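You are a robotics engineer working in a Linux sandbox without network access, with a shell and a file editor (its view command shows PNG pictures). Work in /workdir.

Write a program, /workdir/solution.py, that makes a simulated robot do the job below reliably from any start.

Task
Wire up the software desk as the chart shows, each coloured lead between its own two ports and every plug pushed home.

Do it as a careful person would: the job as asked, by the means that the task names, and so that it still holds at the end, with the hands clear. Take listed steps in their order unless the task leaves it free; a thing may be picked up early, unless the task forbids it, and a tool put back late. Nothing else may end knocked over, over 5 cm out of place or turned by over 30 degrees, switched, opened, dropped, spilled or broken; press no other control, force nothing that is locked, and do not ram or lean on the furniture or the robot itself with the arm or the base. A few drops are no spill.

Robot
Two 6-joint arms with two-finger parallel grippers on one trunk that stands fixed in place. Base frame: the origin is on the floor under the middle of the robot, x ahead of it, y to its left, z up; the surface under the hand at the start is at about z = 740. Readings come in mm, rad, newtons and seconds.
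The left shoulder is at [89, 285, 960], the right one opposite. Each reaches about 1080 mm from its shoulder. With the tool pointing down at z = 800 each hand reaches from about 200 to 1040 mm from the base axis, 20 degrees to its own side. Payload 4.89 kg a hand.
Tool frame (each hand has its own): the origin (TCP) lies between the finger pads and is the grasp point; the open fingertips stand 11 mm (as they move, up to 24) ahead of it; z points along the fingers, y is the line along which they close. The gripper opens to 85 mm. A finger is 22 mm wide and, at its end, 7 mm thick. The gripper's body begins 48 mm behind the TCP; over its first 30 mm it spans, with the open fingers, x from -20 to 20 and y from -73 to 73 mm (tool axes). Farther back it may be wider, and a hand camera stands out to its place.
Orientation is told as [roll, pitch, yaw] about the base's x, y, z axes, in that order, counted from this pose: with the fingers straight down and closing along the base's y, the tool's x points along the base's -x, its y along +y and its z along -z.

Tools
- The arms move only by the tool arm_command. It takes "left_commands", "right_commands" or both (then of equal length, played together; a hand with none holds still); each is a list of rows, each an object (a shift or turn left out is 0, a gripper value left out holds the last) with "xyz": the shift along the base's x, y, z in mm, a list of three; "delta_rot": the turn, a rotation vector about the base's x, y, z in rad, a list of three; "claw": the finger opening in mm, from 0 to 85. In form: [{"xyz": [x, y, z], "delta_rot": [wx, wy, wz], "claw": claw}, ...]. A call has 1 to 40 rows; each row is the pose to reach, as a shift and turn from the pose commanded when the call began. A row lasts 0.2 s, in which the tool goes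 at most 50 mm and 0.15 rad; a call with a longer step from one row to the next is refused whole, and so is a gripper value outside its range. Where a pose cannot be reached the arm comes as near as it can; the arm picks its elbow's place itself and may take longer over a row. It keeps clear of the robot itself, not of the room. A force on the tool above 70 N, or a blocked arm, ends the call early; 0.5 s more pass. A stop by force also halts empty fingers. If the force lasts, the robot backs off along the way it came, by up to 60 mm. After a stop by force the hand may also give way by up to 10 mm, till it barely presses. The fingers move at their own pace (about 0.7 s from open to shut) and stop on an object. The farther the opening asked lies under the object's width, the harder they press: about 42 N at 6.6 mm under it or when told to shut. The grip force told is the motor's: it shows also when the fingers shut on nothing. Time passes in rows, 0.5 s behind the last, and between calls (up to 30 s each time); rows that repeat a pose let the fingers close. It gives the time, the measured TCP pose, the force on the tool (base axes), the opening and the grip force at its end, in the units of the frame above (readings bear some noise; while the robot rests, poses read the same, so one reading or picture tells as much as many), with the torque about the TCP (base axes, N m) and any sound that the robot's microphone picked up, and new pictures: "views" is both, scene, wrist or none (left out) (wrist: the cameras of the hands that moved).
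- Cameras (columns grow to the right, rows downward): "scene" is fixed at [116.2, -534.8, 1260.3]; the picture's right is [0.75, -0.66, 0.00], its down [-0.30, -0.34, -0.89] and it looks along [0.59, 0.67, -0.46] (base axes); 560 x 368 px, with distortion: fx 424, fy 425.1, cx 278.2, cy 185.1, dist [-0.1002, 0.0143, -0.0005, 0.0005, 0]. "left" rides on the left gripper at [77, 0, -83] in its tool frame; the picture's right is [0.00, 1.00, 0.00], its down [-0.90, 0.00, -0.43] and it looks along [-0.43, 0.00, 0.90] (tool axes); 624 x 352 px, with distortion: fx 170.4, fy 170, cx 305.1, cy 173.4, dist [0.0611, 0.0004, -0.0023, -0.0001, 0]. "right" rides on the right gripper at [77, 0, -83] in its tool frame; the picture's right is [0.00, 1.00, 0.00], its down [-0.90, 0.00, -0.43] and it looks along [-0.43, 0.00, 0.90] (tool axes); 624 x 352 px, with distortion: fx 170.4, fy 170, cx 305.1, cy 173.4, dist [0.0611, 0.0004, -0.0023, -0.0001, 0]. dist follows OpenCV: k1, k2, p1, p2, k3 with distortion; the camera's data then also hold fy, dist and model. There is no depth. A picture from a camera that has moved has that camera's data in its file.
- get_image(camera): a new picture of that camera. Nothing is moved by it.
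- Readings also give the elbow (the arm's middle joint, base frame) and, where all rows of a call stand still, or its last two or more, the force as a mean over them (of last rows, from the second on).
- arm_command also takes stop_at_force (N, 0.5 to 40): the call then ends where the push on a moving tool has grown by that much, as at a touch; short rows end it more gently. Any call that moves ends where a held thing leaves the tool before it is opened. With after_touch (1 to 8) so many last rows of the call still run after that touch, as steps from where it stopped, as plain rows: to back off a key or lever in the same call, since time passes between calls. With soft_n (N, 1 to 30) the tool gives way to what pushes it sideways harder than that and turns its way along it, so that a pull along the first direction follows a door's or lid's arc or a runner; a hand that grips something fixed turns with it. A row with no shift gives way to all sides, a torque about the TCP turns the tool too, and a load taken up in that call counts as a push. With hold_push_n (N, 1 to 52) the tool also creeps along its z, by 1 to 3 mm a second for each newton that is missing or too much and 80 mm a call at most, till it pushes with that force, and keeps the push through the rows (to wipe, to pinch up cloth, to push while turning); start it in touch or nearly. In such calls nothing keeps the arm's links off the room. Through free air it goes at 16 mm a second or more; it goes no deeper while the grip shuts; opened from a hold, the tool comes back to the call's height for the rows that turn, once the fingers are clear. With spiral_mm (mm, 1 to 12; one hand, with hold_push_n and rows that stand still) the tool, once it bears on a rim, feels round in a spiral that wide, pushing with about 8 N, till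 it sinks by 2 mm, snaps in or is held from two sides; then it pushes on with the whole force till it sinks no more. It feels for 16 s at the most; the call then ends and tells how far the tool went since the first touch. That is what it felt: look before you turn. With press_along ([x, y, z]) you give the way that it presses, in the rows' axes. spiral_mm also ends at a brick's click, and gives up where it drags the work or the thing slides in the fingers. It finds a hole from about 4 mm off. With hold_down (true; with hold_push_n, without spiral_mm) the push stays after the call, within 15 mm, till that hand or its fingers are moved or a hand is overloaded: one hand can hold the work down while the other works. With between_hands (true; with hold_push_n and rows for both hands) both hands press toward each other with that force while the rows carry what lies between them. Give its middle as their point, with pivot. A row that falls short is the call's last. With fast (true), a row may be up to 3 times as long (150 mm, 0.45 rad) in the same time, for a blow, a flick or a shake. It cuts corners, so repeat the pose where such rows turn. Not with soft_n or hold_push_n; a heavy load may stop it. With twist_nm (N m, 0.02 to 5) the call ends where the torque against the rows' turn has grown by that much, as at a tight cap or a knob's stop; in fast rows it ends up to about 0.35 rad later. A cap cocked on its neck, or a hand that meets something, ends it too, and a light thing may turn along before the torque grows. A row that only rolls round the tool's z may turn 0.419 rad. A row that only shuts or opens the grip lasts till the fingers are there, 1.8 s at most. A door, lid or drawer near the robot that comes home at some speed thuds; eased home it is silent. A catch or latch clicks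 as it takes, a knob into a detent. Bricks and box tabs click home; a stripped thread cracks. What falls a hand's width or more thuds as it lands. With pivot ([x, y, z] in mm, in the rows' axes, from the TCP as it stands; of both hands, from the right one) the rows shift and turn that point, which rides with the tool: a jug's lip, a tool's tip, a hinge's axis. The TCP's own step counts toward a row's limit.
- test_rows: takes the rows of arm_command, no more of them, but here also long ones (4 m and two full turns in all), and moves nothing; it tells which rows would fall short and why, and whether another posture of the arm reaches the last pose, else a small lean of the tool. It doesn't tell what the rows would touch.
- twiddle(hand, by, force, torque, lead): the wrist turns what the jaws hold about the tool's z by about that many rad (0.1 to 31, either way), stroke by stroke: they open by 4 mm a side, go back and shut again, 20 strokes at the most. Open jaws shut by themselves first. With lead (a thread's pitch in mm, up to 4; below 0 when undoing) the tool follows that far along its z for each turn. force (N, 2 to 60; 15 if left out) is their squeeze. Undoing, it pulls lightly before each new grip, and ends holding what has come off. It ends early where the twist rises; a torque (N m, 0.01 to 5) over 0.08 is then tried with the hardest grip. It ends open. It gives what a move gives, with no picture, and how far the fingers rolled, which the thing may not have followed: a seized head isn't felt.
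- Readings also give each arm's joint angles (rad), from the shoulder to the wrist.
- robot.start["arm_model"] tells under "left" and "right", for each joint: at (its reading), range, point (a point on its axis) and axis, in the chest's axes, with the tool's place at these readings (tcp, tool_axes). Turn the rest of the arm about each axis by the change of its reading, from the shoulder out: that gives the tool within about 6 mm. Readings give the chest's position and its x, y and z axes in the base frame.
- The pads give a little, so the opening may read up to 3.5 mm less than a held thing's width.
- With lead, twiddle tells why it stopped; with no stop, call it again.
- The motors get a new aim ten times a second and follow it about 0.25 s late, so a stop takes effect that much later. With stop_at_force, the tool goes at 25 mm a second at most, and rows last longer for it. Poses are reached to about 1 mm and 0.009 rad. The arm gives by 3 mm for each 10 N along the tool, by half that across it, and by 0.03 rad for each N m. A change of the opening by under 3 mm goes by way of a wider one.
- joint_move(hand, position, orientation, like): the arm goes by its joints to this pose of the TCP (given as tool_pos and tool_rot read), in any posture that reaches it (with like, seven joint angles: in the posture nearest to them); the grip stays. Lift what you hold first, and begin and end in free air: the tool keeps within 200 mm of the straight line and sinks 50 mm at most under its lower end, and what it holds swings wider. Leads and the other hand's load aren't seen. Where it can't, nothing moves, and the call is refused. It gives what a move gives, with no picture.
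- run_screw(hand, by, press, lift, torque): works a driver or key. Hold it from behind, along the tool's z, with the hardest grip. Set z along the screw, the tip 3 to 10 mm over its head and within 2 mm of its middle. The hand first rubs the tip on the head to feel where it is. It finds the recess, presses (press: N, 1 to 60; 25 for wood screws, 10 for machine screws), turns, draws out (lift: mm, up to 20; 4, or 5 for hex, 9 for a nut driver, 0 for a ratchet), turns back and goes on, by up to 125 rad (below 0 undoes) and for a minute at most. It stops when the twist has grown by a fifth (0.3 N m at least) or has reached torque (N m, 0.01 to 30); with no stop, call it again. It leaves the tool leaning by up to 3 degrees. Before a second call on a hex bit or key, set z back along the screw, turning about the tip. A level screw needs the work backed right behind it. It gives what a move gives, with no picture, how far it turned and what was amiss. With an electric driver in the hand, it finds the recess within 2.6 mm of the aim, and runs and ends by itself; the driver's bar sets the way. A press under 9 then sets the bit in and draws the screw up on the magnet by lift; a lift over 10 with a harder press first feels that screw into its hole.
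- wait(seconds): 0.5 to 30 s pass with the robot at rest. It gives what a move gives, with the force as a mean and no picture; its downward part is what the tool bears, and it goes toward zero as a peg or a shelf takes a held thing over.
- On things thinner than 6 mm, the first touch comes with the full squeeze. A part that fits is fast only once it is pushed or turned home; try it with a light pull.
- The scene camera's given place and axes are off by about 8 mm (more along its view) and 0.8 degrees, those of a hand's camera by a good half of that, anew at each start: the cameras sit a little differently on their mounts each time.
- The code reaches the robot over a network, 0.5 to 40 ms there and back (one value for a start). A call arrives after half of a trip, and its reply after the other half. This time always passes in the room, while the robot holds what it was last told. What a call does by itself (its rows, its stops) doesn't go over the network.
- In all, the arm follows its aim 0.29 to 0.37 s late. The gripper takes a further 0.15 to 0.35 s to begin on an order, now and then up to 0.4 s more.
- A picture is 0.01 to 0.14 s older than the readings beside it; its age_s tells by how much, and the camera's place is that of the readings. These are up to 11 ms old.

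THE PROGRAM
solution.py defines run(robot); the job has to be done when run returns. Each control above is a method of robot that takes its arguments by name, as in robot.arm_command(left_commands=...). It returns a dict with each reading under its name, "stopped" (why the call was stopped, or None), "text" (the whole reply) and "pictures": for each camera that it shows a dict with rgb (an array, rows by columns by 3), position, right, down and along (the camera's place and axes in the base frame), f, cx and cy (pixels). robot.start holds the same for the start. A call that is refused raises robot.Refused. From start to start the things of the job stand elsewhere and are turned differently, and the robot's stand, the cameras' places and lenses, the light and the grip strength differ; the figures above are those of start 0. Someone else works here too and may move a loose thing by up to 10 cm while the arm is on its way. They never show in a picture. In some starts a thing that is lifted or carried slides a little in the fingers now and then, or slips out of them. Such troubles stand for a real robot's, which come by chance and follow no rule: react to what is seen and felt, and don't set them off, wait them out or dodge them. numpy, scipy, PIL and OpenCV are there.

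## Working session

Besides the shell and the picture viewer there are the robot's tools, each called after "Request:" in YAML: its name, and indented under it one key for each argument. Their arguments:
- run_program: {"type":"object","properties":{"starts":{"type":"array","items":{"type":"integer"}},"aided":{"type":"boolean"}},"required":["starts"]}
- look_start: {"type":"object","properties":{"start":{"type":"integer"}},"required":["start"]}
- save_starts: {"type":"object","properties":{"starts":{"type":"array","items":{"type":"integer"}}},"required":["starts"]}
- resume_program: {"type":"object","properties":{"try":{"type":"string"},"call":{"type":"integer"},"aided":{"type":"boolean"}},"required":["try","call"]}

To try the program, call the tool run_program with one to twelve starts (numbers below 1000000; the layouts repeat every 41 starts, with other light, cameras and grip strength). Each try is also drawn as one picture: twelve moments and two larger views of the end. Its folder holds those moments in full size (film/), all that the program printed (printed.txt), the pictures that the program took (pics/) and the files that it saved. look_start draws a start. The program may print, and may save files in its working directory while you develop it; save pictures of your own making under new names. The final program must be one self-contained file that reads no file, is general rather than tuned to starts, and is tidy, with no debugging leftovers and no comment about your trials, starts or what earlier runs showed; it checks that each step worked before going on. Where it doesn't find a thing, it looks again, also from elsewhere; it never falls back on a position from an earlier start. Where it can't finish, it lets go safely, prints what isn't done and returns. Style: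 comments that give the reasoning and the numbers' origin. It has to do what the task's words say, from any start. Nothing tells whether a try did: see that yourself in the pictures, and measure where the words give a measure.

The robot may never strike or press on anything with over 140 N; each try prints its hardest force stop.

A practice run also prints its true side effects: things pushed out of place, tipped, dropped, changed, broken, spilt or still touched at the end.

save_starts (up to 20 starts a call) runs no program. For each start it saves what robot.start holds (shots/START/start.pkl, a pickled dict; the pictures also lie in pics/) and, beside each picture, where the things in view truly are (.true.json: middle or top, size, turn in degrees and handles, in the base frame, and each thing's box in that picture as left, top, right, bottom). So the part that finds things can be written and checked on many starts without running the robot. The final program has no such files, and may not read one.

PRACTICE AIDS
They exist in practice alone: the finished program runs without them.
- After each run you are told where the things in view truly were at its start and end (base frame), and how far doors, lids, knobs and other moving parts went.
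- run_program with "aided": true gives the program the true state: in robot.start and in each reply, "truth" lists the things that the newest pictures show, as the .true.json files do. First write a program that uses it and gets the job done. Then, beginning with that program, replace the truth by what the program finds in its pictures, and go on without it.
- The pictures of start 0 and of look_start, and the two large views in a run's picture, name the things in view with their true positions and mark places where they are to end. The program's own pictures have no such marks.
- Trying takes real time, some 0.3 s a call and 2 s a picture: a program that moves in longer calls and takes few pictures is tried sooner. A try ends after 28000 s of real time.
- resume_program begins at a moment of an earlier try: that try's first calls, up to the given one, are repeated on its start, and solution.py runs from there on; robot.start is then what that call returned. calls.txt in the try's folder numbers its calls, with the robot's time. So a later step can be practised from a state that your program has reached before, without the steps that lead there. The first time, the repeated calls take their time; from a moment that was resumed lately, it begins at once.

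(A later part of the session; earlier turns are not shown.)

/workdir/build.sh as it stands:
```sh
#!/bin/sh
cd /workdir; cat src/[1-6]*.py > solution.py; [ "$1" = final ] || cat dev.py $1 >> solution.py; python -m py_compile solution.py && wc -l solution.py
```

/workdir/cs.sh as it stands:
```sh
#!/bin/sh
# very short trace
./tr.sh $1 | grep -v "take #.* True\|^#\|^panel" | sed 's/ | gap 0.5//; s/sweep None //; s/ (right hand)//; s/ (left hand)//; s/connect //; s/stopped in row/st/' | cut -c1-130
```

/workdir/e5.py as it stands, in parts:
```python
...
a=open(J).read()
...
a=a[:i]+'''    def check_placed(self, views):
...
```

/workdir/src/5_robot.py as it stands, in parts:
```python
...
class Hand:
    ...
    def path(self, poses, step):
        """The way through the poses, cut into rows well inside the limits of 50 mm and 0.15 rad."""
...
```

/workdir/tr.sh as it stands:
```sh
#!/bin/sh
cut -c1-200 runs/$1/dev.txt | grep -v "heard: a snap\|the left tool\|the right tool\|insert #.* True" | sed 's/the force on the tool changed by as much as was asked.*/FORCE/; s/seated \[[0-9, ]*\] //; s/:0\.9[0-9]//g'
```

```bash
cd /workdir && for r in 91 90 100; do echo == $r; ./cs.sh 021_start$r | tail -40; done
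```

```text
== 91
  1 black left (24,147,5) yaw -10 back 19.5 tilt 10 sw 0 open 20 cost 0.5
  6 green right (262,54,4) yaw 30 back 16.5 tilt 15 sw 0 open 19 cost 1.2
  INJ refuse 6
    laid #34 (256,93,37) [-36. -12.  39.] roll 35
The green plug for speaker LINE: it did not snap home.
  9 white right (428,142,5) yaw -8 back 16.5 tilt 15 sw 0 open 22 cost 1.9
  3 black left (95,129,5) yaw -16 back 19.5 tilt 10 sw 0 open 20 cost 0.5
  ASIDE for 0: 2 red left (147,72,5) yaw 22 sweep [ 6. 16.] back 19.5 tilt 10 sw 0 open 20 cost 7.3
     #83 st 15: FORCE
    laid #83 (193,103,29) [  0. -10.  23.] roll 0
  0 red left (108,90,5) yaw 21 back 19.5 tilt 10 sw 0 open 20 cost 0.5
  7 yellow right (577,24,5) yaw -3 back 19.5 tilt 15 sw 0 open 20 cost 1.1
  6 green right (270,68,4) yaw 32 back 16.5 tilt 15 sw 0 open 19 cost 1.2
  5 green left (219,79,4) yaw 21 back 16.5 tilt 15 sw 0 open 19 cost 1.2
  10 yellow right (615,26,4) yaw -41 DIP-2| gap 0.5 back 25.5 tilt 15 sw 10 open 29 cost 5.4
     #161 st 3: the held thing left the tool
The yellow plug for hub 1: it slipped from the fingers.
     #173 st 9: FORCE
     #179 st 9: FORCE
     #185 st 9: FORCE
  PART 4 (356,110,24) None
  4 blue left (345,105,6) yaw -33 back 16.5 tilt 10 sw 0 open 24 cost 2.6
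  10 yellow right (617,29,5) yaw -44 DIP-4| gap 0.5 back 22.5 tilt 21 sw 0 open 26 cost 5.2
  TOW 8 (354,135,24) (313,171,31) None
  8 blue right (354,143,6) yaw -53 back 16.5 tilt 15 sw 0 open 24 cost 1.0
  11 white right (537,95,4) yaw -41 back 16.5 tilt 10 sw 0 open 26 cost 10.4
     #260 st 7: FORCE
  INJ refuse 11
    laid #268 (568,105,40) [ 36.  -8. -46.] roll 35
The white plug for hub 2: it did not snap home.
  11 white right (560,83,5) yaw -35 DIP2| gap 0.5 back 19.5 tilt 15 sw 0 open 26 cost 1.1
  TOW 2 (61,205,24) (-43,196,31) None
  2 red left (96,132,5) yaw -57 back 31.5 tilt 15 sw 0 open 16 cost 7.7
     #322 st 9: FORCE
  PRESS 9 None
     #335 st 5: FORCE
  PRESS 2 None
All twelve plugs are home.
SUMMARY seated 12 tries {2: 4, 4: 2, 8: 2, 6: 2, 10: 2, 9: 2, 11: 2} tows 3 pops 0 clock 1357 real 2395 cpu 405
== 90
  askew {8}
  0 red left (142,129,5) yaw -8 back 22.5 tilt 15 sw 0 open 20 cost 0.7
  askew {8}
  6 green left (254,141,4) yaw -1 back 19.5 tilt 10 sw 0 open 19 cost 1.5
  askew {8}
  9 white right (435,56,3) yaw 23 back 19.5 tilt 10 sw 0 open 22 cost 2.2
  askew {8}
  2 red left (182,130,5) yaw -41 back 22.5 tilt 15 sw 0 open 20 cost 0.9
  INJ refuse 2
    laid #170 (157,191,37) [ 36. -12. -51.] roll 35
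The red plug for tester +: it did not snap home.
  askew {8}
  2 red left (161,168,5) yaw -56 back 19.5 tilt 10 sw 0 open 20 cost 0.5
  askew {8}
  1 black left (-67,77,5) yaw 54 back 19.5 tilt 10 sw 0 open 20 cost 0.5
  askew {8}
  10 yellow right (611,75,6) yaw -57 DIP6| gap 0.5 back 19.5 tilt 0 sw 0 open 26 cost 6.4
  INJ refuse 10
    laid #216 (613,112,37) [ 35.   0. -58.] roll 35
The yellow plug for hub 1: it did not snap home.
  askew {8}
  10 yellow right (605,96,4) yaw -57 sweep [ -7. -10.] back 16.5 tilt 10 sw 0 open 26 cost 7.0
  askew {8}
     #246 st 9: FORCE
     #252 st 10: FORCE
     #258 st 10: FORCE
  PART 4 (189,114,24) None
  askew {8}
  5 green left (194,112,4) yaw 32 back 16.5 tilt 15 sw 0 open 19 cost 2.7
  askew {8}
  4 blue left (166,119,6) yaw 51 back 28.5 tilt 21 sw 0 open 24 cost 5.3
  askew {8}
     #304 st 10: FORCE
  PRESS 8 None
     #317 st 5: FORCE
  PRESS 7 None
     #330 st 7: FORCE
  PRESS 2 None
All twelve plugs are home.
SUMMARY seated 12 tries {2: 3, 4: 3, 8: 2, 5: 2, 7: 2, 10: 2, 9: 2} tows 1 pops 1 clock 1333 real 2299 cpu 323
== 100
  7 yellow right (481,89,5) yaw 20 back 19.5 tilt 15 sw 0 open 20 cost 1.4
  4 blue left (301,141,6) yaw 57 sweep [-4. 17.] back 19.5 tilt 21 sw 0 open 24 cost 8.8
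  INJ refuse 4
     #176 st 10: FORCE
    laid #177 (368,196,43) [-37. -18.  70.] roll 35
     #179 st 1: FORCE
The blue plug for tester SERVICE: it did not snap home.
  ASIDE for 4: 9 white right (438,90,3) yaw 36 sweep [ 24. -15.] back 16.5 tilt 10 sw 0 open 22 cost 11.8
    laid #195 (491,94,26) [  0. -10.  36.] roll 0
  4 blue left (350,178,9) yaw 87 | gap 4.4 back 25.5 tilt 5 sw 0 open 24 cost 5.3
  9 white right (465,67,3) yaw 19 back 16.5 tilt 10 sw 0 open 22 cost 1.9
  TOW 3 (48,235,24) (128,167,31) None
     #255 st 10: FORCE
     #261 st 10: FORCE
     #268 st 9: FORCE
  PART 3 (-2,113,24) None
  TOW 3 (79,139,24) (159,140,31) None
     #284 st 5: FORCE
     #295 st 10: FORCE
     #301 st 10: FORCE
     #309 st 10: FORCE
  PART 3 (39,142,24) None
     #326 st 4: FORCE
  TOW 3 (104,153,24) (184,147,31) None
     #328 st 5: FORCE
     #330 st 4: FORCE
     #333 heard: pop, thud, thud
  askew {0}
  3 black left (60,72,5) yaw 77 back 22.5 tilt 15 sw 0 open 20 cost 2.3
  1 black left (49,157,5) yaw 77 back 19.5 tilt 10 sw 0 open 20 cost 0.5
  2 red left (265,166,10) yaw -111 DIP14| gap 0.5 back 28.5 tilt 5 sw 0 open 20 cost 2.9
     #391 st 4: FORCE
  PRESS 8 None
  askew {0}
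     #404 st 6: FORCE
  PRESS 0 None
     #418 st 5: FORCE
  PRESS 9 None
All twelve plugs are home.
SUMMARY seated 12 tries {0: 2, 2: 2, 3: 6, 4: 2, 8: 2, 7: 2, 9: 3} tows 5 pops 1 clock 1561 real 2600 cpu 415
```

```bash
cd /workdir && cp -r src old/src_021 && ./build.sh final && grep -n "truth\|open(\|print(" solution.py && awk 'length>120' solution.py | wc -l
```

```text
1641 solution.py
1602:            print("The devices were not found.")
1618:                    print(f"The {COLOUR_AT[port]} plug for {PORTS[port][0]}: {trouble}.")
1631:        print("Not done: " + ", ".join(missing) + "." if missing else "All twelve plugs are home.")
1639:        print(f"The robot refused a move: {refusal}")
0
```

Request:
run_program:
  starts: [20,21,22,23,24,25,26,27,28,29]
  aided: false

```text
start 20: the program ran to its end; ended at 809 s after 218 calls; force stops 0; side effects: none; picture: runs/022_start20/film.png
truly, at the start (base frame, mm): red patch lead middle [602.0, 146.0, 743.0]; red banana plug middle [726.0, 164.0, 745.0], turned -97.0 degrees; red banana plug middle [725.0, 119.0, 745.0], turned -91.0 degrees; black patch lead middle [536.0, 177.0, 743.0]; black banana plug middle [659.0, 202.0, 745.0], turned -87.0 degrees; black banana plug middle [661.0, 158.0, 745.0], turned -88.0 degrees; blue patch lead middle [600.0, 26.0, 743.0]; blue network plug middle [708.0, -33.0, 745.0], turned -129.0 degrees; blue network plug middle [680.0, -68.0, 745.0], turned -129.0 degrees; green patch lead middle [652.0, -19.0, 747.0]; green audio plug middle [750.0, 55.0, 744.0], turned -64.0 degrees; green audio plug middle [770.0, 15.0, 744.0], turned -64.0 degrees; yellow patch lead middle [688.0, -222.0, 742.0]; yellow barrel plug middle [810.0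, -218.0, 745.0], turned -99.0 degrees; yellow usb plug middle [803.0, -262.0, 744.0], turned -99.0 degrees; white patch lead middle [627.0, -138.0, 742.0]
truly, at the end (base frame, mm): red patch lead middle [703.0, 216.0, 758.0]; red banana plug middle [822.0, 287.0, 772.0], turned -90.0 degrees; red banana plug middle [822.0, 173.0, 772.0], turned -90.0 degrees; black patch lead middle [703.0, 198.0, 756.0]; black banana plug middle [822.0, 241.0, 772.0], turned -90.0 degrees; black banana plug middle [822.0, 129.0, 772.0], turned -90.0 degrees; blue patch lead middle [715.0, -22.0, 759.0]; blue network plug middle [823.0, 85.0, 772.0], turned -90.0 degrees; blue network plug middle [823.0, -130.0, 772.0], turned -90.0 degrees; green patch lead middle [704.0, 12.0, 760.0]; green audio plug middle [824.0, 41.0, 772.0], turned -90.0 degrees; green audio plug middle [823.0, -21.0, 772.0], turned -90.0 degrees; yellow patch lead middle [714.0, -175.0, 758.0]; yellow barrel plug middle [821.0, -65.0, 772.0], turned -89.0 degrees; yellow usb plug middle [820.0, -243.0, 772.0], turned -90.0 degrees; white patch lead middle [707.0, -222.0, 757.0]
All twelve plugs are home.

start 21: the program ran to its end; ended at 873 s after 279 calls; force stops 0; side effects: none; picture: runs/022_start21/film.png
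truly, at the start (base frame, mm): red patch lead middle [626.0, 325.0, 743.0]; red banana plug middle [746.0, 288.0, 745.0], turned -117.0 degrees; red banana plug middle [726.0, 249.0, 745.0], turned -117.0 degrees; black patch lead middle [632.0, 484.0, 743.0]; black banana plug middle [757.0, 464.0, 745.0], turned -113.0 degrees; black banana plug middle [740.0, 423.0, 745.0], turned -113.0 degrees; blue patch lead middle [536.0, 65.0, 743.0]; blue network plug middle [646.0, 123.0, 745.0], turned -72.0 degrees; blue network plug middle [658.0, 82.0, 745.0], turned -74.0 degrees; green patch lead middle [588.0, 160.0, 742.0]; green audio plug middle [702.0, 209.0, 744.0], turned -77.0 degrees; green audio plug middle [711.0, 166.0, 744.0], turned -77.0 degrees; yellow patch lead middle [632.0, -115.0, 742.0]; yellow barrel plug middle [753.0, -127.0, 745.0], turned -106.0 degrees; yellow usb plug middle [741.0, -169.0, 744.0], turned -106.0 degrees; white patch lead middle [644.0, 8.0, 742.0]
truly, at the end (base frame, mm): red patch lead middle [653.0, 372.0, 758.0]; red banana plug middle [772.0, 437.0, 772.0], turned -90.0 degrees; red banana plug middle [772.0, 323.0, 772.0], turned -90.0 degrees; black patch lead middle [655.0, 352.0, 756.0]; black banana plug middle [772.0, 391.0, 772.0], turned -90.0 degrees; black banana plug middle [772.0, 279.0, 772.0], turned -90.0 degrees; blue patch lead middle [665.0, 126.0, 758.0]; blue network plug middle [773.0, 235.0, 772.0], turned -90.0 degrees; blue network plug middle [773.0, 20.0, 772.0], turned -90.0 degrees; green patch lead middle [653.0, 162.0, 756.0]; green audio plug middle [774.0, 191.0, 772.0], turned -90.0 degrees; green audio plug middle [773.0, 129.0, 772.0], turned -90.0 degrees; yellow patch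 lead middle [662.0, -19.0, 757.0]; yellow barrel plug middle [771.0, 85.0, 772.0], turned -89.0 degrees; yellow usb plug middle [771.0, -93.0, 772.0], turned -90.0 degrees; white patch lead middle [659.0, -63.0, 754.0]
The white plug for flasher POWER: the fingers did not close on it at its port.
All twelve plugs are home.

start 22: the program ran to its end; ended at 740 s after 197 calls; force stops 0; side effects: none; picture: runs/022_start22/film.png
truly, at the start (base frame, mm): red patch lead middle [605.0, 181.0, 743.0]; red banana plug middle [715.0, 245.0, 745.0], turned -68.0 degrees; red banana plug middle [726.0, 202.0, 745.0], turned -72.0 degrees; black patch lead middle [575.0, 383.0, 743.0]; black banana plug middle [700.0, 381.0, 745.0], turned -101.0 degrees; black banana plug middle [692.0, 337.0, 745.0], turned -101.0 degrees; blue patch lead middle [570.0, -3.0, 743.0]; blue network plug middle [682.0, 50.0, 745.0], turned -76.0 degrees; blue network plug middle [689.0, 15.0, 745.0], turned -71.0 degrees; green patch lead middle [556.0, 115.0, 743.0]; green audio plug middle [677.0, 132.0, 744.0], turned -89.0 degrees; green audio plug middle [678.0, 93.0, 744.0], turned -94.0 degrees; yellow patch lead middle [507.0, -172.0, 742.0]; yellow barrel plug middle [625.0, -143.0, 745.0], turned -87.0 degrees; yellow usb plug middle [628.0, -187.0, 744.0], turned -87.0 degrees; white patch lead middle [550.0, -47.0, 744.0]
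truly, at the end (base frame, mm): red patch lead middle [657.0, 306.0, 756.0]; red banana plug middle [772.0, 387.0, 772.0], turned -89.0 degrees; red banana plug middle [772.0, 273.0, 772.0], turned -90.0 degrees; black patch lead middle [652.0, 290.0, 757.0]; black banana plug middle [772.0, 341.0, 772.0], turned -90.0 degrees; black banana plug middle [772.0, 229.0, 772.0], turned -90.0 degrees; blue patch lead middle [664.0, 78.0, 759.0]; blue network plug middle [773.0, 185.0, 772.0], turned -90.0 degrees; blue network plug middle [773.0, -30.0, 772.0], turned -90.0 degrees; green patch lead middle [653.0, 106.0, 756.0]; green audio plug middle [773.0, 141.0, 772.0], turned -91.0 degrees; green audio plug middle [774.0, 79.0, 772.0], turned -90.0 degrees; yellow patch lead middle [659.0, -53.0, 759.0]; yellow barrel plug middle [771.0, 35.0, 772.0], turned -90.0 degrees; yellow usb plug middle [770.0, -143.0, 773.0], turned -90.0 degrees; white patch lead middle [655.0, -136.0, 756.0]
All twelve plugs are home.

start 23: the program ran to its end; ended at 911 s after 262 calls; force stops 0; side effects: none; picture: runs/022_start23/film.png
truly, at the start (base frame, mm): red patch lead middle [681.0, 314.0, 745.0]; red banana plug middle [784.0, 247.0, 745.0], turned -134.0 degrees; red banana plug middle [755.0, 210.0, 745.0], turned -136.0 degrees; black patch lead middle [716.0, 313.0, 743.0]; black banana plug middle [828.0, 367.0, 745.0], turned -79.0 degrees; black banana plug middle [841.0, 325.0, 745.0], turned -73.0 degrees; blue patch lead middle [649.0, -11.0, 743.0]; blue network plug middle [767.0, 30.0, 745.0], turned -80.0 degrees; blue network plug middle [771.0, -12.0, 745.0], turned -82.0 degrees; green patch lead middle [719.0, 143.0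, 742.0]; green audio plug middle [838.0, 109.0, 744.0], turned -116.0 degrees; green audio plug middle [819.0, 69.0, 744.0], turned -116.0 degrees; yellow patch lead middle [722.0, -233.0, 742.0]; yellow barrel plug middle [844.0, -242.0, 745.0], turned -105.0 degrees; yellow usb plug middle [832.0, -285.0, 744.0], turned -105.0 degrees; white patch lead middle [684.0, -72.0, 744.0]
truly, at the end (base frame, mm): red patch lead middle [753.0, 273.0, 758.0]; red banana plug middle [872.0, 337.0, 772.0], turned -90.0 degrees; red banana plug middle [872.0, 223.0, 772.0], turned -90.0 degrees; black patch lead middle [755.0, 253.0, 756.0]; black banana plug middle [872.0, 291.0, 772.0], turned -90.0 degrees; black banana plug middle [872.0, 179.0, 772.0], turned -90.0 degrees; blue patch lead middle [765.0, 26.0, 758.0]; blue network plug middle [872.0, 135.0, 772.0], turned -89.0 degrees; blue network plug middle [873.0, -80.0, 772.0], turned -90.0 degrees; green patch lead middle [753.0, 61.0, 756.0]; green audio plug middle [873.0, 91.0, 772.0], turned -90.0 degrees; green audio plug middle [873.0, 29.0, 772.0], turned -90.0 degrees; yellow patch lead middle [760.0, -104.0, 757.0]; yellow barrel plug middle [871.0, -15.0, 772.0], turned -90.0 degrees; yellow usb plug middle [871.0, -193.0, 772.0], turned -90.0 degrees; white patch lead middle [755.0, -184.0, 756.0]
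All twelve plugs are home.

start 24: the program ran to its end; ended at 811 s after 236 calls; force stops 0; side effects: none; picture: runs/022_start24/film.png
truly, at the start (base frame, mm): red patch lead middle [591.0, 159.0, 743.0]; red banana plug middle [716.0, 149.0, 745.0], turned -105.0 degrees; red banana plug middle [705.0, 106.0, 745.0], turned -104.0 degrees; black patch lead middle [668.0, 246.0, 743.0]; black banana plug middle [784.0, 296.0, 745.0], turned -77.0 degrees; black banana plug middle [794.0, 253.0, 745.0], turned -77.0 degrees; blue patch lead middle [579.0, 26.0, 743.0]; blue network plug middle [696.0, -15.0, 745.0], turned -120.0 degrees; blue network plug middle [674.0, -54.0, 745.0], turned -120.0 degrees; green patch lead middle [682.0, -32.0, 745.0]; green audio plug middle [778.0, 46.0, 744.0], turned -63.0 degrees; green audio plug middle [798.0, 7.0, 744.0], turned -63.0 degrees; yellow patch lead middle [630.0, -323.0, 742.0]; yellow barrel plug middle [741.0, -290.0, 745.0], turned -71.0 degrees; yellow usb plug middle [755.0, -331.0, 744.0], turned -71.0 degrees; white patch lead middle [607.0, -132.0, 742.0]
truly, at the end (base frame, mm): red patch lead middle [703.0, 223.0, 758.0]; red banana plug middle [822.0, 287.0, 772.0], turned -89.0 degrees; red banana plug middle [822.0, 173.0, 772.0], turned -90.0 degrees; black patch lead middle [705.0, 202.0, 756.0]; black banana plug middle [822.0, 241.0, 772.0], turned -90.0 degrees; black banana plug middle [822.0, 129.0, 772.0], turned -90.0 degrees; blue patch lead middle [715.0, -24.0, 758.0]; blue network plug middle [823.0, 85.0, 772.0], turned -90.0 degrees; blue network plug middle [823.0, -130.0, 772.0], turned -90.0 degrees; green patch lead middle [713.0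, -15.0, 760.0]; green audio plug middle [824.0, 41.0, 772.0], turned -90.0 degrees; green audio plug middle [823.0, -21.0, 772.0], turned -90.0 degrees; yellow patch lead middle [713.0, -170.0, 757.0]; yellow barrel plug middle [821.0, -65.0, 772.0], turned -90.0 degrees; yellow usb plug middle [820.0, -243.0, 772.0], turned -89.0 degrees; white patch lead middle [708.0, -221.0, 756.0]
All twelve plugs are home.

start 25: the program ran to its end; ended at 1174 s after 294 calls; force stops 0; side effects: none; picture: runs/022_start25/film.png
truly, at the start (base frame, mm): red patch lead middle [622.0, 64.0, 743.0]; red banana plug middle [712.0, 147.0, 745.0], turned -59.0 degrees; red banana plug middle [741.0, 112.0, 745.0], turned -59.0 degrees; black patch lead middle [516.0, 183.0, 743.0]; black banana plug middle [637.0, 217.0, 745.0], turned -84.0 degrees; black banana plug middle [641.0, 173.0, 745.0], turned -84.0 degrees; blue patch lead middle [572.0, -77.0, 743.0]; blue network plug middle [694.0, -52.0, 745.0], turned -88.0 degrees; blue network plug middle [693.0, -96.0, 745.0], turned -89.0 degrees; green patch lead middle [571.0, 40.0, 744.0]; green audio plug middle [697.0, 47.0, 745.0], turned -97.0 degrees; green audio plug middle [687.0, 4.0, 745.0], turned -97.0 degrees; yellow patch lead middle [471.0, -325.0, 742.0]; yellow barrel plug middle [591.0, -301.0, 745.0], turned -89.0 degrees; yellow usb plug middle [591.0, -345.0, 744.0], turned -89.0 degrees; white patch lead middle [513.0, -103.0, 744.0]
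truly, at the end (base frame, mm): red patch lead middle [655.0, 163.0, 757.0]; red banana plug middle [772.0, 237.0, 772.0], turned -90.0 degrees; red banana plug middle [772.0, 123.0, 772.0], turned -90.0 degrees; black patch lead middle [655.0, 147.0, 755.0]; black banana plug middle [772.0, 191.0, 772.0], turned -90.0 degrees; black banana plug middle [772.0, 79.0, 772.0], turned -90.0 degrees; blue patch lead middle [665.0, -72.0, 756.0]; blue network plug middle [773.0, 35.0, 772.0], turned -90.0 degrees; blue network plug middle [773.0, -180.0, 772.0], turned -90.0 degrees; green patch lead middle [653.0, -40.0, 757.0]; green audio plug middle [774.0, -9.0, 772.0], turned -90.0 degrees; green audio plug middle [773.0, -71.0, 772.0], turned -90.0 degrees; yellow patch lead middle [660.0, -201.0, 758.0]; yellow barrel plug middle [771.0, -115.0, 772.0], turned -90.0 degrees; yellow usb plug middle [771.0, -293.0, 772.0], turned -90.0 degrees; white patch lead middle [655.0, -284.0, 756.0]
The green plug for tester AUDIO: the fingers closed on 0.1 mm.
All twelve plugs are home.

start 26: the program ran to its end; ended at 1313 s after 444 calls; force stops 0; side effects: none; picture: runs/022_start26/film.png
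truly, at the start (base frame, mm): red patch lead middle [614.0, 101.0, 744.0]; red banana plug middle [739.0, 109.0, 745.0], turned -91.0 degrees; red banana plug middle [736.0, 68.0, 745.0], turned -98.0 degrees; black patch lead middle [560.0, 156.0, 743.0]; black banana plug middle [687.0, 197.0, 745.0], turned -78.0 degrees; black banana plug middle [669.0, 173.0, 745.0], turned -64.0 degrees; blue patch lead middle [547.0, -108.0, 743.0]; blue network plug middle [664.0, -149.0, 745.0], turned -120.0 degrees; blue network plug middle [642.0, -187.0, 745.0], turned -120.0 degrees; green patch lead middle [647.0, -128.0, 748.0]; green audio plug middle [738.0, -46.0, 744.0], turned -60.0 degrees; green audio plug middle [760.0, -84.0, 744.0], turned -60.0 degrees; yellow patch lead middle [547.0, -413.0, 742.0]; yellow barrel plug middle [648.0, -359.0, 745.0], turned -59.0 degrees; yellow usb plug middle [671.0, -397.0, 744.0], turned -59.0 degrees; white patch lead middle [621.0, -244.0, 742.0]
truly, at the end (base frame, mm): red patch lead middle [653.0, 132.0, 755.0]; red banana plug middle [772.0, 187.0, 772.0], turned -90.0 degrees; red banana plug middle [772.0, 73.0, 772.0], turned -90.0 degrees; black patch lead middle [661.0, 87.0, 758.0]; black banana plug middle [772.0, 29.0, 772.0], turned -90.0 degrees; black banana plug middle [772.0, 141.0, 772.0], turned -90.0 degrees; blue patch lead middle [665.0, -122.0, 757.0]; blue network plug middle [773.0, -15.0, 772.0], turned -90.0 degrees; blue network plug middle [773.0, -230.0, 772.0], turned -90.0 degrees; green patch lead middle [654.0, -95.0, 758.0]; green audio plug middle [774.0, -59.0, 772.0], turned -90.0 degrees; green audio plug middle [773.0, -121.0, 772.0], turned -90.0 degrees; yellow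 patch lead middle [661.0, -255.0, 758.0]; yellow barrel plug middle [771.0, -165.0, 772.0], turned -90.0 degrees; yellow usb plug middle [770.0, -343.0, 772.0], turned -90.0 degrees; white patch lead middle [676.0, -285.0, 759.0]
The black plug for supply -: the fingers closed on 13.5 mm.
The black plug for tester -: the fingers closed on 0.0 mm.
The black plug for tester -: the fingers closed on 0.0 mm.
The black plug for supply -: the fingers closed on 0.2 mm.
All twelve plugs are home.

start 27: the program ran to its end; ended at 801 s after 215 calls; force stops 0; side effects: none; picture: runs/022_start27/film.png
truly, at the start (base frame, mm): red patch lead middle [626.0, 80.0, 743.0]; red banana plug middle [750.0, 100.0, 745.0], turned -91.0 degrees; red banana plug middle [749.0, 56.0, 745.0], turned -91.0 degrees; black patch lead middle [573.0, 199.0, 743.0]; black banana plug middle [692.0, 162.0, 745.0], turned -118.0 degrees; black banana plug middle [672.0, 123.0, 745.0], turned -118.0 degrees; blue patch lead middle [520.0, -148.0, 744.0]; blue network plug middle [637.0, -108.0, 746.0], turned -81.0 degrees; blue network plug middle [642.0, -148.0, 745.0], turned -78.0 degrees; green patch lead middle [590.0, -122.0, 742.0]; green audio plug middle [699.0, -63.0, 744.0], turned -78.0 degrees; green audio plug middle [714.0, -105.0, 744.0], turned -72.0 degrees; yellow patch lead middle [635.0, -427.0, 743.0]; yellow barrel plug middle [736.0, -390.0, 745.0], turned -58.0 degrees; yellow usb plug middle [760.0, -427.0, 744.0], turned -58.0 degrees; white patch lead middle [618.0, -237.0, 742.0]
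truly, at the end (base frame, mm): red patch lead middle [654.0, 117.0, 756.0]; red banana plug middle [772.0, 187.0, 772.0], turned -90.0 degrees; red banana plug middle [772.0, 73.0, 772.0], turned -90.0 degrees; black patch lead middle [654.0, 99.0, 756.0]; black banana plug middle [772.0, 141.0, 772.0], turned -90.0 degrees; black banana plug middle [772.0, 29.0, 772.0], turned -90.0 degrees; blue patch lead middle [673.0, -146.0, 762.0]; blue network plug middle [773.0, -15.0, 772.0], turned -90.0 degrees; blue network plug middle [773.0, -230.0, 772.0], turned -90.0 degrees; green patch lead middle [653.0, -93.0, 756.0]; green audio plug middle [774.0, -59.0, 772.0], turned -90.0 degrees; green audio plug middle [774.0, -121.0, 772.0], turned -90.0 degrees; yellow patch lead middle [661.0, -266.0, 755.0]; yellow barrel plug middle [771.0, -165.0, 772.0], turned -88.0 degrees; yellow usb plug middle [771.0, -343.0, 772.0], turned -90.0 degrees; white patch lead middle [664.0, -301.0, 758.0]
All twelve plugs are home.

start 28: the program ran to its end; ended at 901 s after 252 calls; force stops 0; side effects: none; picture: runs/022_start28/film.png
truly, at the start (base frame, mm): red patch lead middle [567.0, 126.0, 743.0]; red banana plug middle [688.0, 161.0, 745.0], turned -84.0 degrees; red banana plug middle [693.0, 117.0, 745.0], turned -84.0 degrees; black patch lead middle [610.0, 289.0, 743.0]; black banana plug middle [734.0, 272.0, 745.0], turned -108.0 degrees; black banana plug middle [721.0, 230.0, 745.0], turned -108.0 degrees; blue patch lead middle [620.0, -25.0, 743.0]; blue network plug middle [742.0, -17.0, 745.0], turned -128.0 degrees; blue network plug middle [715.0, -52.0, 745.0], turned -128.0 degrees; green patch lead middle [555.0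, 10.0, 742.0]; green audio plug middle [672.0, 52.0, 744.0], turned -80.0 degrees; green audio plug middle [679.0, 8.0, 744.0], turned -80.0 degrees; yellow patch lead middle [463.0, -277.0, 741.0]; yellow barrel plug middle [579.0, -239.0, 745.0], turned -82.0 degrees; yellow usb plug middle [585.0, -282.0, 744.0], turned -82.0 degrees; white patch lead middle [600.0, -131.0, 742.0]
truly, at the end (base frame, mm): red patch lead middle [653.0, 223.0, 758.0]; red banana plug middle [772.0, 287.0, 772.0], turned -90.0 degrees; red banana plug middle [772.0, 173.0, 772.0], turned -90.0 degrees; black patch lead middle [655.0, 203.0, 756.0]; black banana plug middle [772.0, 241.0, 772.0], turned -90.0 degrees; black banana plug middle [772.0, 129.0, 772.0], turned -90.0 degrees; blue patch lead middle [670.0, -35.0, 757.0]; blue network plug middle [773.0, 85.0, 772.0], turned -90.0 degrees; blue network plug middle [773.0, -130.0, 772.0], turned -91.0 degrees; green patch lead middle [654.0, -3.0, 756.0]; green audio plug middle [773.0, 41.0, 772.0], turned -90.0 degrees; green audio plug middle [773.0, -21.0, 772.0], turned -90.0 degrees; yellow patch lead middle [660.0, -151.0, 757.0]; yellow barrel plug middle [771.0, -65.0, 772.0], turned -90.0 degrees; yellow usb plug middle [771.0, -243.0, 772.0], turned -90.0 degrees; white patch lead middle [655.0, -234.0, 756.0]
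The yellow plug for speaker 5V: something was in the fingers' way.
All twelve plugs are home.

start 29: the program ran to its end; ended at 965 s after 274 calls; force stops 0; side effects: none; picture: runs/022_start29/film.png
truly, at the start (base frame, mm): red patch lead middle [727.0, 299.0, 743.0]; red banana plug middle [852.0, 281.0, 745.0], turned -108.0 degrees; red banana plug middle [837.0, 240.0, 745.0], turned -108.0 degrees; black patch lead middle [660.0, 336.0, 744.0]; black banana plug middle [775.0, 386.0, 745.0], turned -76.0 degrees; black banana plug middle [785.0, 343.0, 745.0], turned -79.0 degrees; blue patch lead middle [688.0, 121.0, 744.0]; blue network plug middle [809.0, 89.0, 745.0], turned -117.0 degrees; blue network plug middle [786.0, 49.0, 745.0], turned -110.0 degrees; green patch lead middle [688.0, 144.0, 744.0]; green audio plug middle [801.0, 198.0, 744.0], turned -72.0 degrees; green audio plug middle [810.0, 157.0, 745.0], turned -77.0 degrees; yellow patch lead middle [592.0, -125.0, 742.0]; yellow barrel plug middle [714.0, -127.0, 745.0], turned -102.0 degrees; yellow usb plug middle [705.0, -170.0, 744.0], turned -102.0 degrees; white patch lead middle [736.0, -74.0, 742.0]
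truly, at the end (base frame, mm): red patch lead middle [755.0, 312.0, 756.0]; red banana plug middle [872.0, 387.0, 772.0], turned -90.0 degrees; red banana plug middle [872.0, 273.0, 772.0], turned -90.0 degrees; black patch lead middle [753.0, 292.0, 758.0]; black banana plug middle [872.0, 341.0, 772.0], turned -90.0 degrees; black banana plug middle [872.0, 229.0, 772.0], turned -90.0 degrees; blue patch lead middle [765.0, 79.0, 757.0]; blue network plug middle [873.0, 185.0, 772.0], turned -90.0 degrees; blue network plug middle [873.0, -30.0, 772.0], turned -90.0 degrees; green patch lead middle [753.0, 108.0, 755.0]; green audio plug middle [874.0, 141.0, 772.0], turned -90.0 degrees; green audio plug middle [873.0, 79.0, 772.0], turned -90.0 degrees; yellow patch lead middle [761.0, -58.0, 755.0]; yellow barrel plug middle [871.0, 35.0, 772.0], turned -90.0 degrees; yellow usb plug middle [870.0, -143.0, 772.0], turned -90.0 degrees; white patch lead middle [755.0, -125.0, 757.0]
The yellow plug for hub 1: the fingers closed on 0.0 mm.
All twelve plugs are home.
```

```bash
cd /workdir && ls runs/022_start21 runs/022_start21/film && ls runs/022_start21/pics | tail -8
```

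```text
runs/022_start21:
calls.txt
film
film.png
pics
printed.txt
solution.py

runs/022_start21/film:
00_0s.png
01_49s.png
02_79s.png
03_123s.png
04_176s.png
05_233s.png
06_276s.png
07_361s.png
08_453s.png
09_571s.png
10_715s.png
11_873s.png
320_left.json
320_left.png
320_right.json
320_right.png
321_left.json
321_left.png
321_right.json
321_right.png
```

View /workdir/runs/022_start21/film.png

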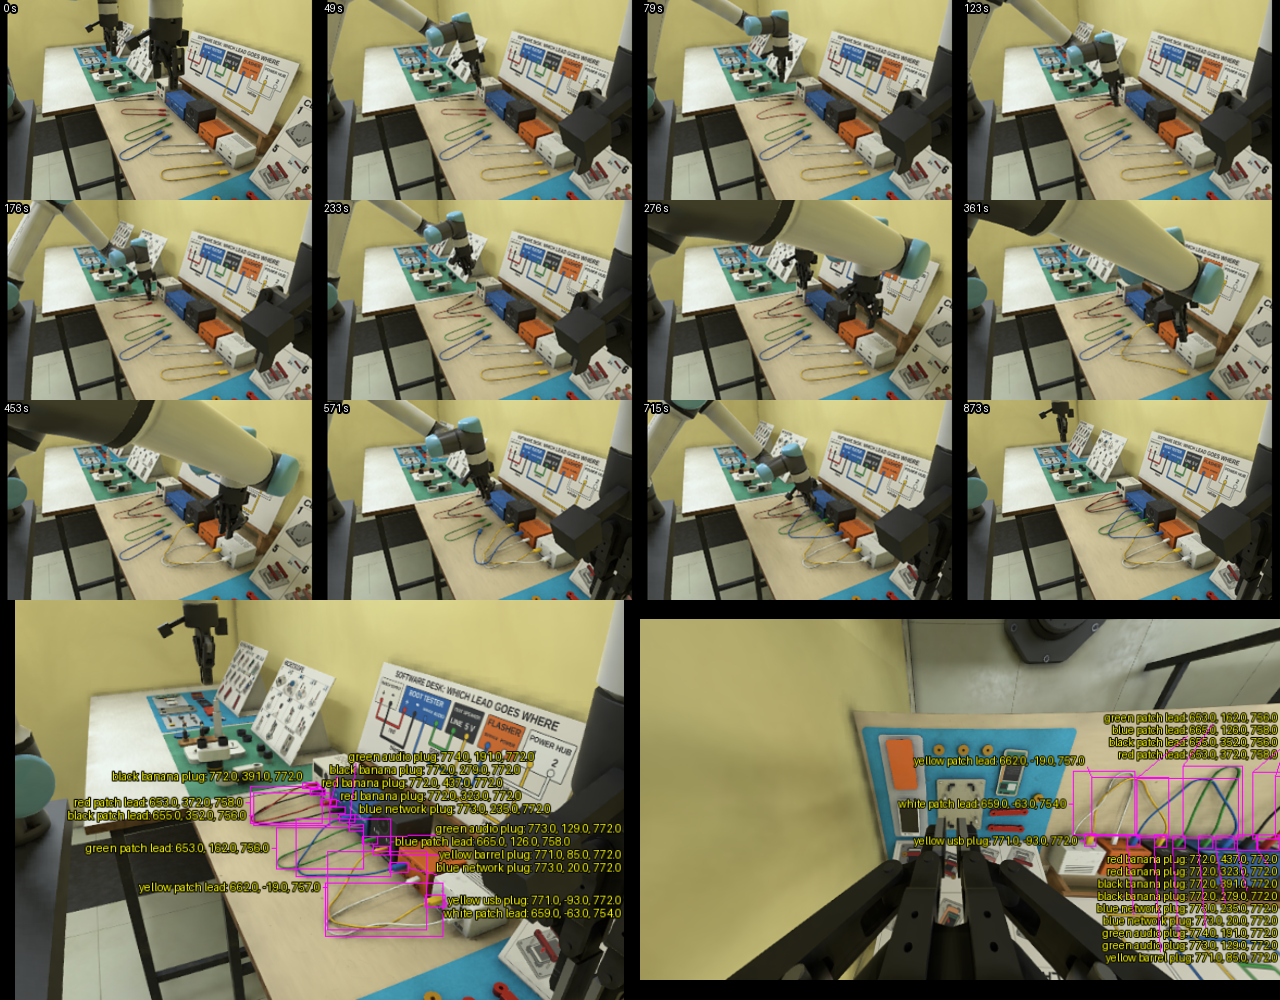

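```bash
cd /workdir && cat > endviews.py <<'EOF'
import sys, glob, json, os, numpy as np, cv2
from PIL import Image, ImageDraw
runs = sys.argv[1:]
tiles = []
for run in runs:
    fs = sorted(glob.glob(f'runs/{run}/pics/*_right.png'), key=lambda f: int(os.path.basename(f).split('_')[0]))
    # the last picture is from the parked pose; the three before it are the last survey
    row = []
    for f, box in ((fs[-2], (230, 70, 400, 170)), (fs[-3], (330, 50, 500, 150))):
        im = Image.open(f).convert('RGB').crop(box).resize((425, 250), Image.LANCZOS)
        row.append(np.array(im))
    im = Image.fromarray(np.hstack(row)); ImageDraw.Draw(im).text((3, 3), run, fill=(255, 0, 0))
    tiles.append(np.array(im))
if len(tiles) % 2: tiles.append(tiles[0] * 0)
Image.fromarray(np.vstack([np.hstack(tiles[i:i + 2]) for i in range(0, len(tiles), 2)])).save('v/a.png')
EOF
python endviews.py 022_start2{0,1,2,3,4,5,6,7,8,9}
```

```text
(no output)
```

View /workdir/v/a.png

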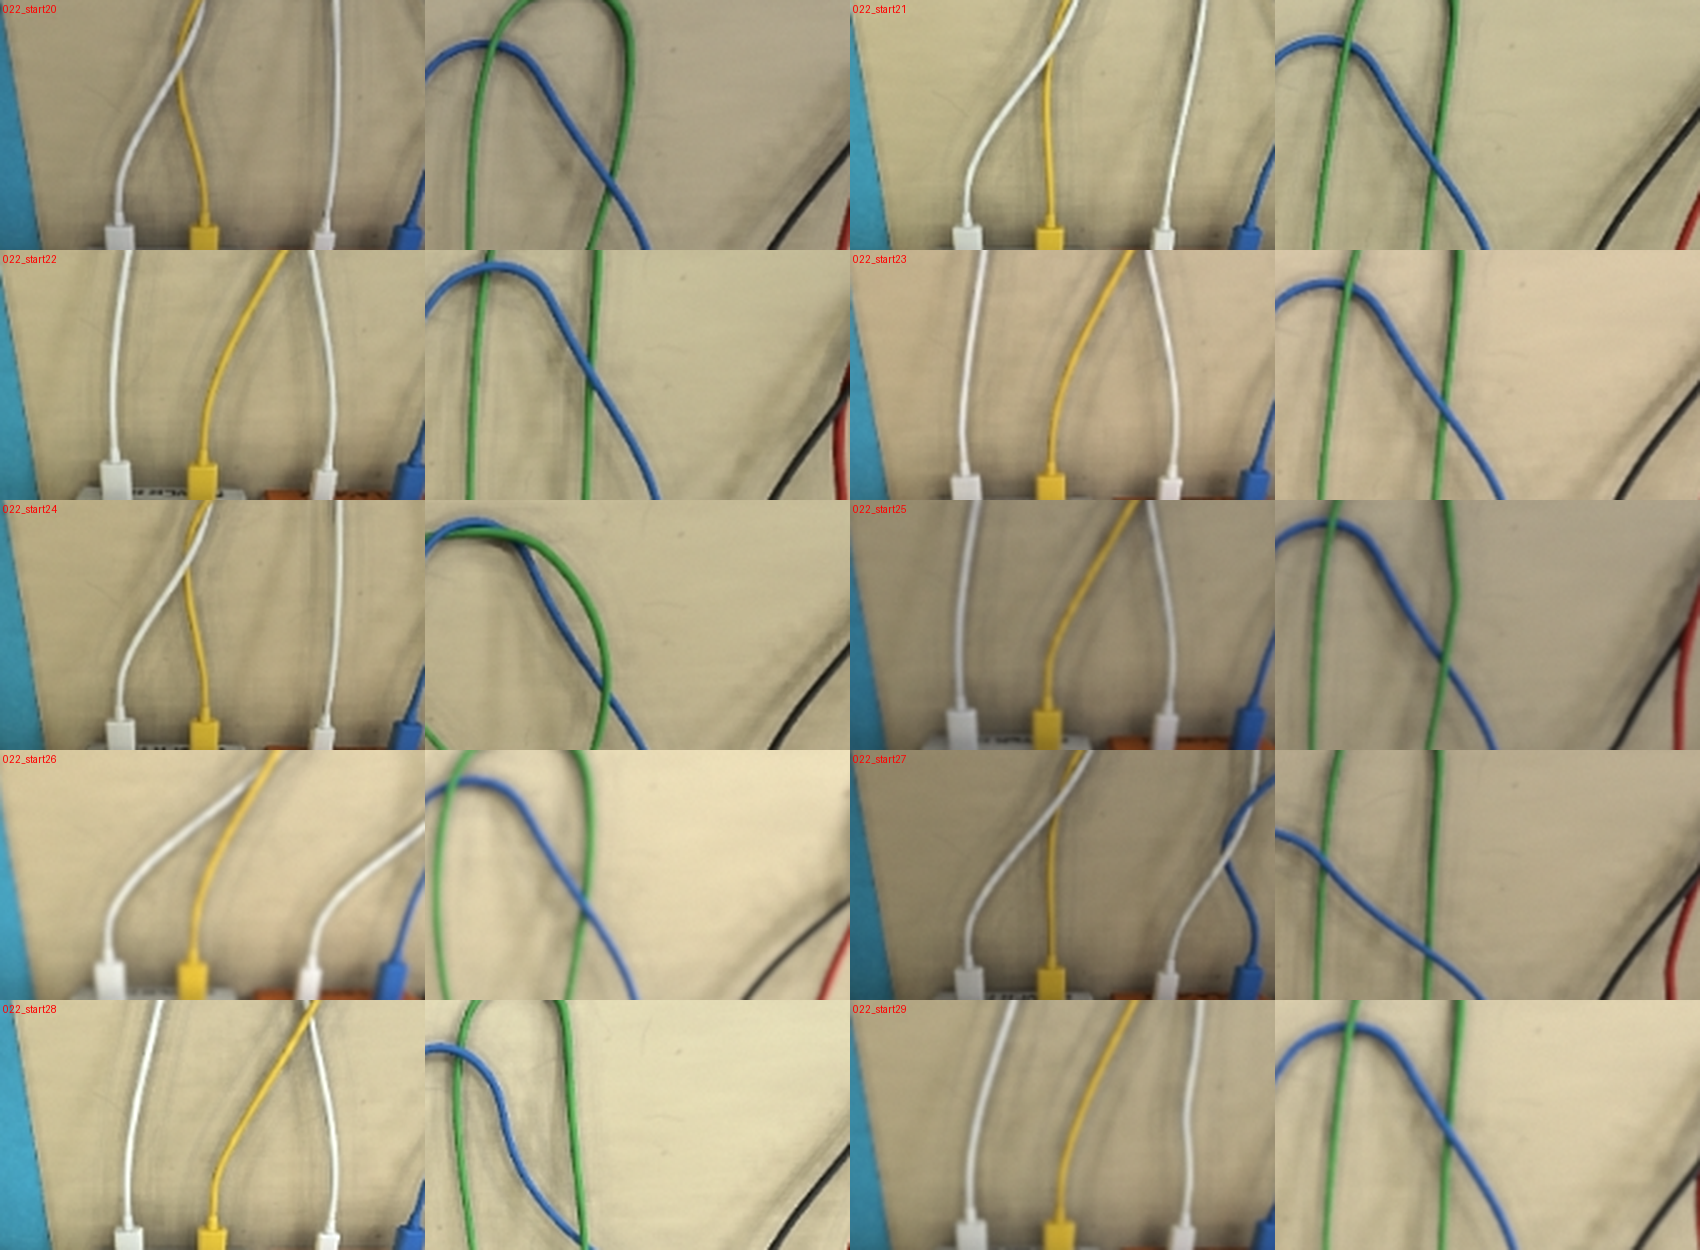

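```bash
cd /workdir && cat > endviews.py <<'EOF'
import sys, glob, json, os, numpy as np, cv2
from PIL import Image, ImageDraw
runs = sys.argv[1:]
tiles = []
for run in runs:
    fs = sorted(glob.glob(f'runs/{run}/pics/*_right.png'), key=lambda f: int(os.path.basename(f).split('_')[0]))
    row = []
    for f, box in ((fs[-2], (260, 148, 410, 198)), (fs[-4], (170, 190, 320, 240))):
        im = Image.open(f).convert('RGB').crop(box).resize((750, 250), Image.LANCZOS)
        row.append(np.array(im))
    im = Image.fromarray(row[0]); ImageDraw.Draw(im).text((3, 3), run, fill=(255, 0, 0))
    tiles.append(np.array(im))
if len(tiles) % 2: tiles.append(tiles[0] * 0)
Image.fromarray(np.vstack([np.hstack(tiles[i:i + 2]) for i in range(0, len(tiles), 2)])).save('v/a.png')
EOF
python endviews.py 022_start2{0,1,2,3,4,5,6,7,8,9}; tail -32 runs/022_start21/calls.txt | cut -c1-200
```

```text
248 786.0 s arm_command
249 788.1 s arm_command
250 790.2 s arm_command
251 796.7 s arm_command
252 798.4 s arm_command
253 801.0 s arm_command
254 803.1 s arm_command
255 805.0 s arm_command
256 809.2 s arm_command
257 814.1 s arm_command
258 816.4 s arm_command
259 817.5 s arm_command
260 818.6 s arm_command
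261 819.7 s arm_command
262 825.1 s arm_command
263 826.8 s arm_command
264 831.7 s arm_command
265 835.4 s arm_command
266 837.5 s arm_command
267 839.4 s arm_command
268 844.7 s arm_command
269 846.2 s arm_command
270 848.9 s arm_command
271 849.9 s arm_command
272 852.0 s arm_command
273 853.9 s arm_command
274 855.4 s arm_command
275 860.4 s arm_command
276 862.6 s arm_command
277 864.8 s arm_command
278 866.9 s arm_command
279 872.6 s arm_command
```

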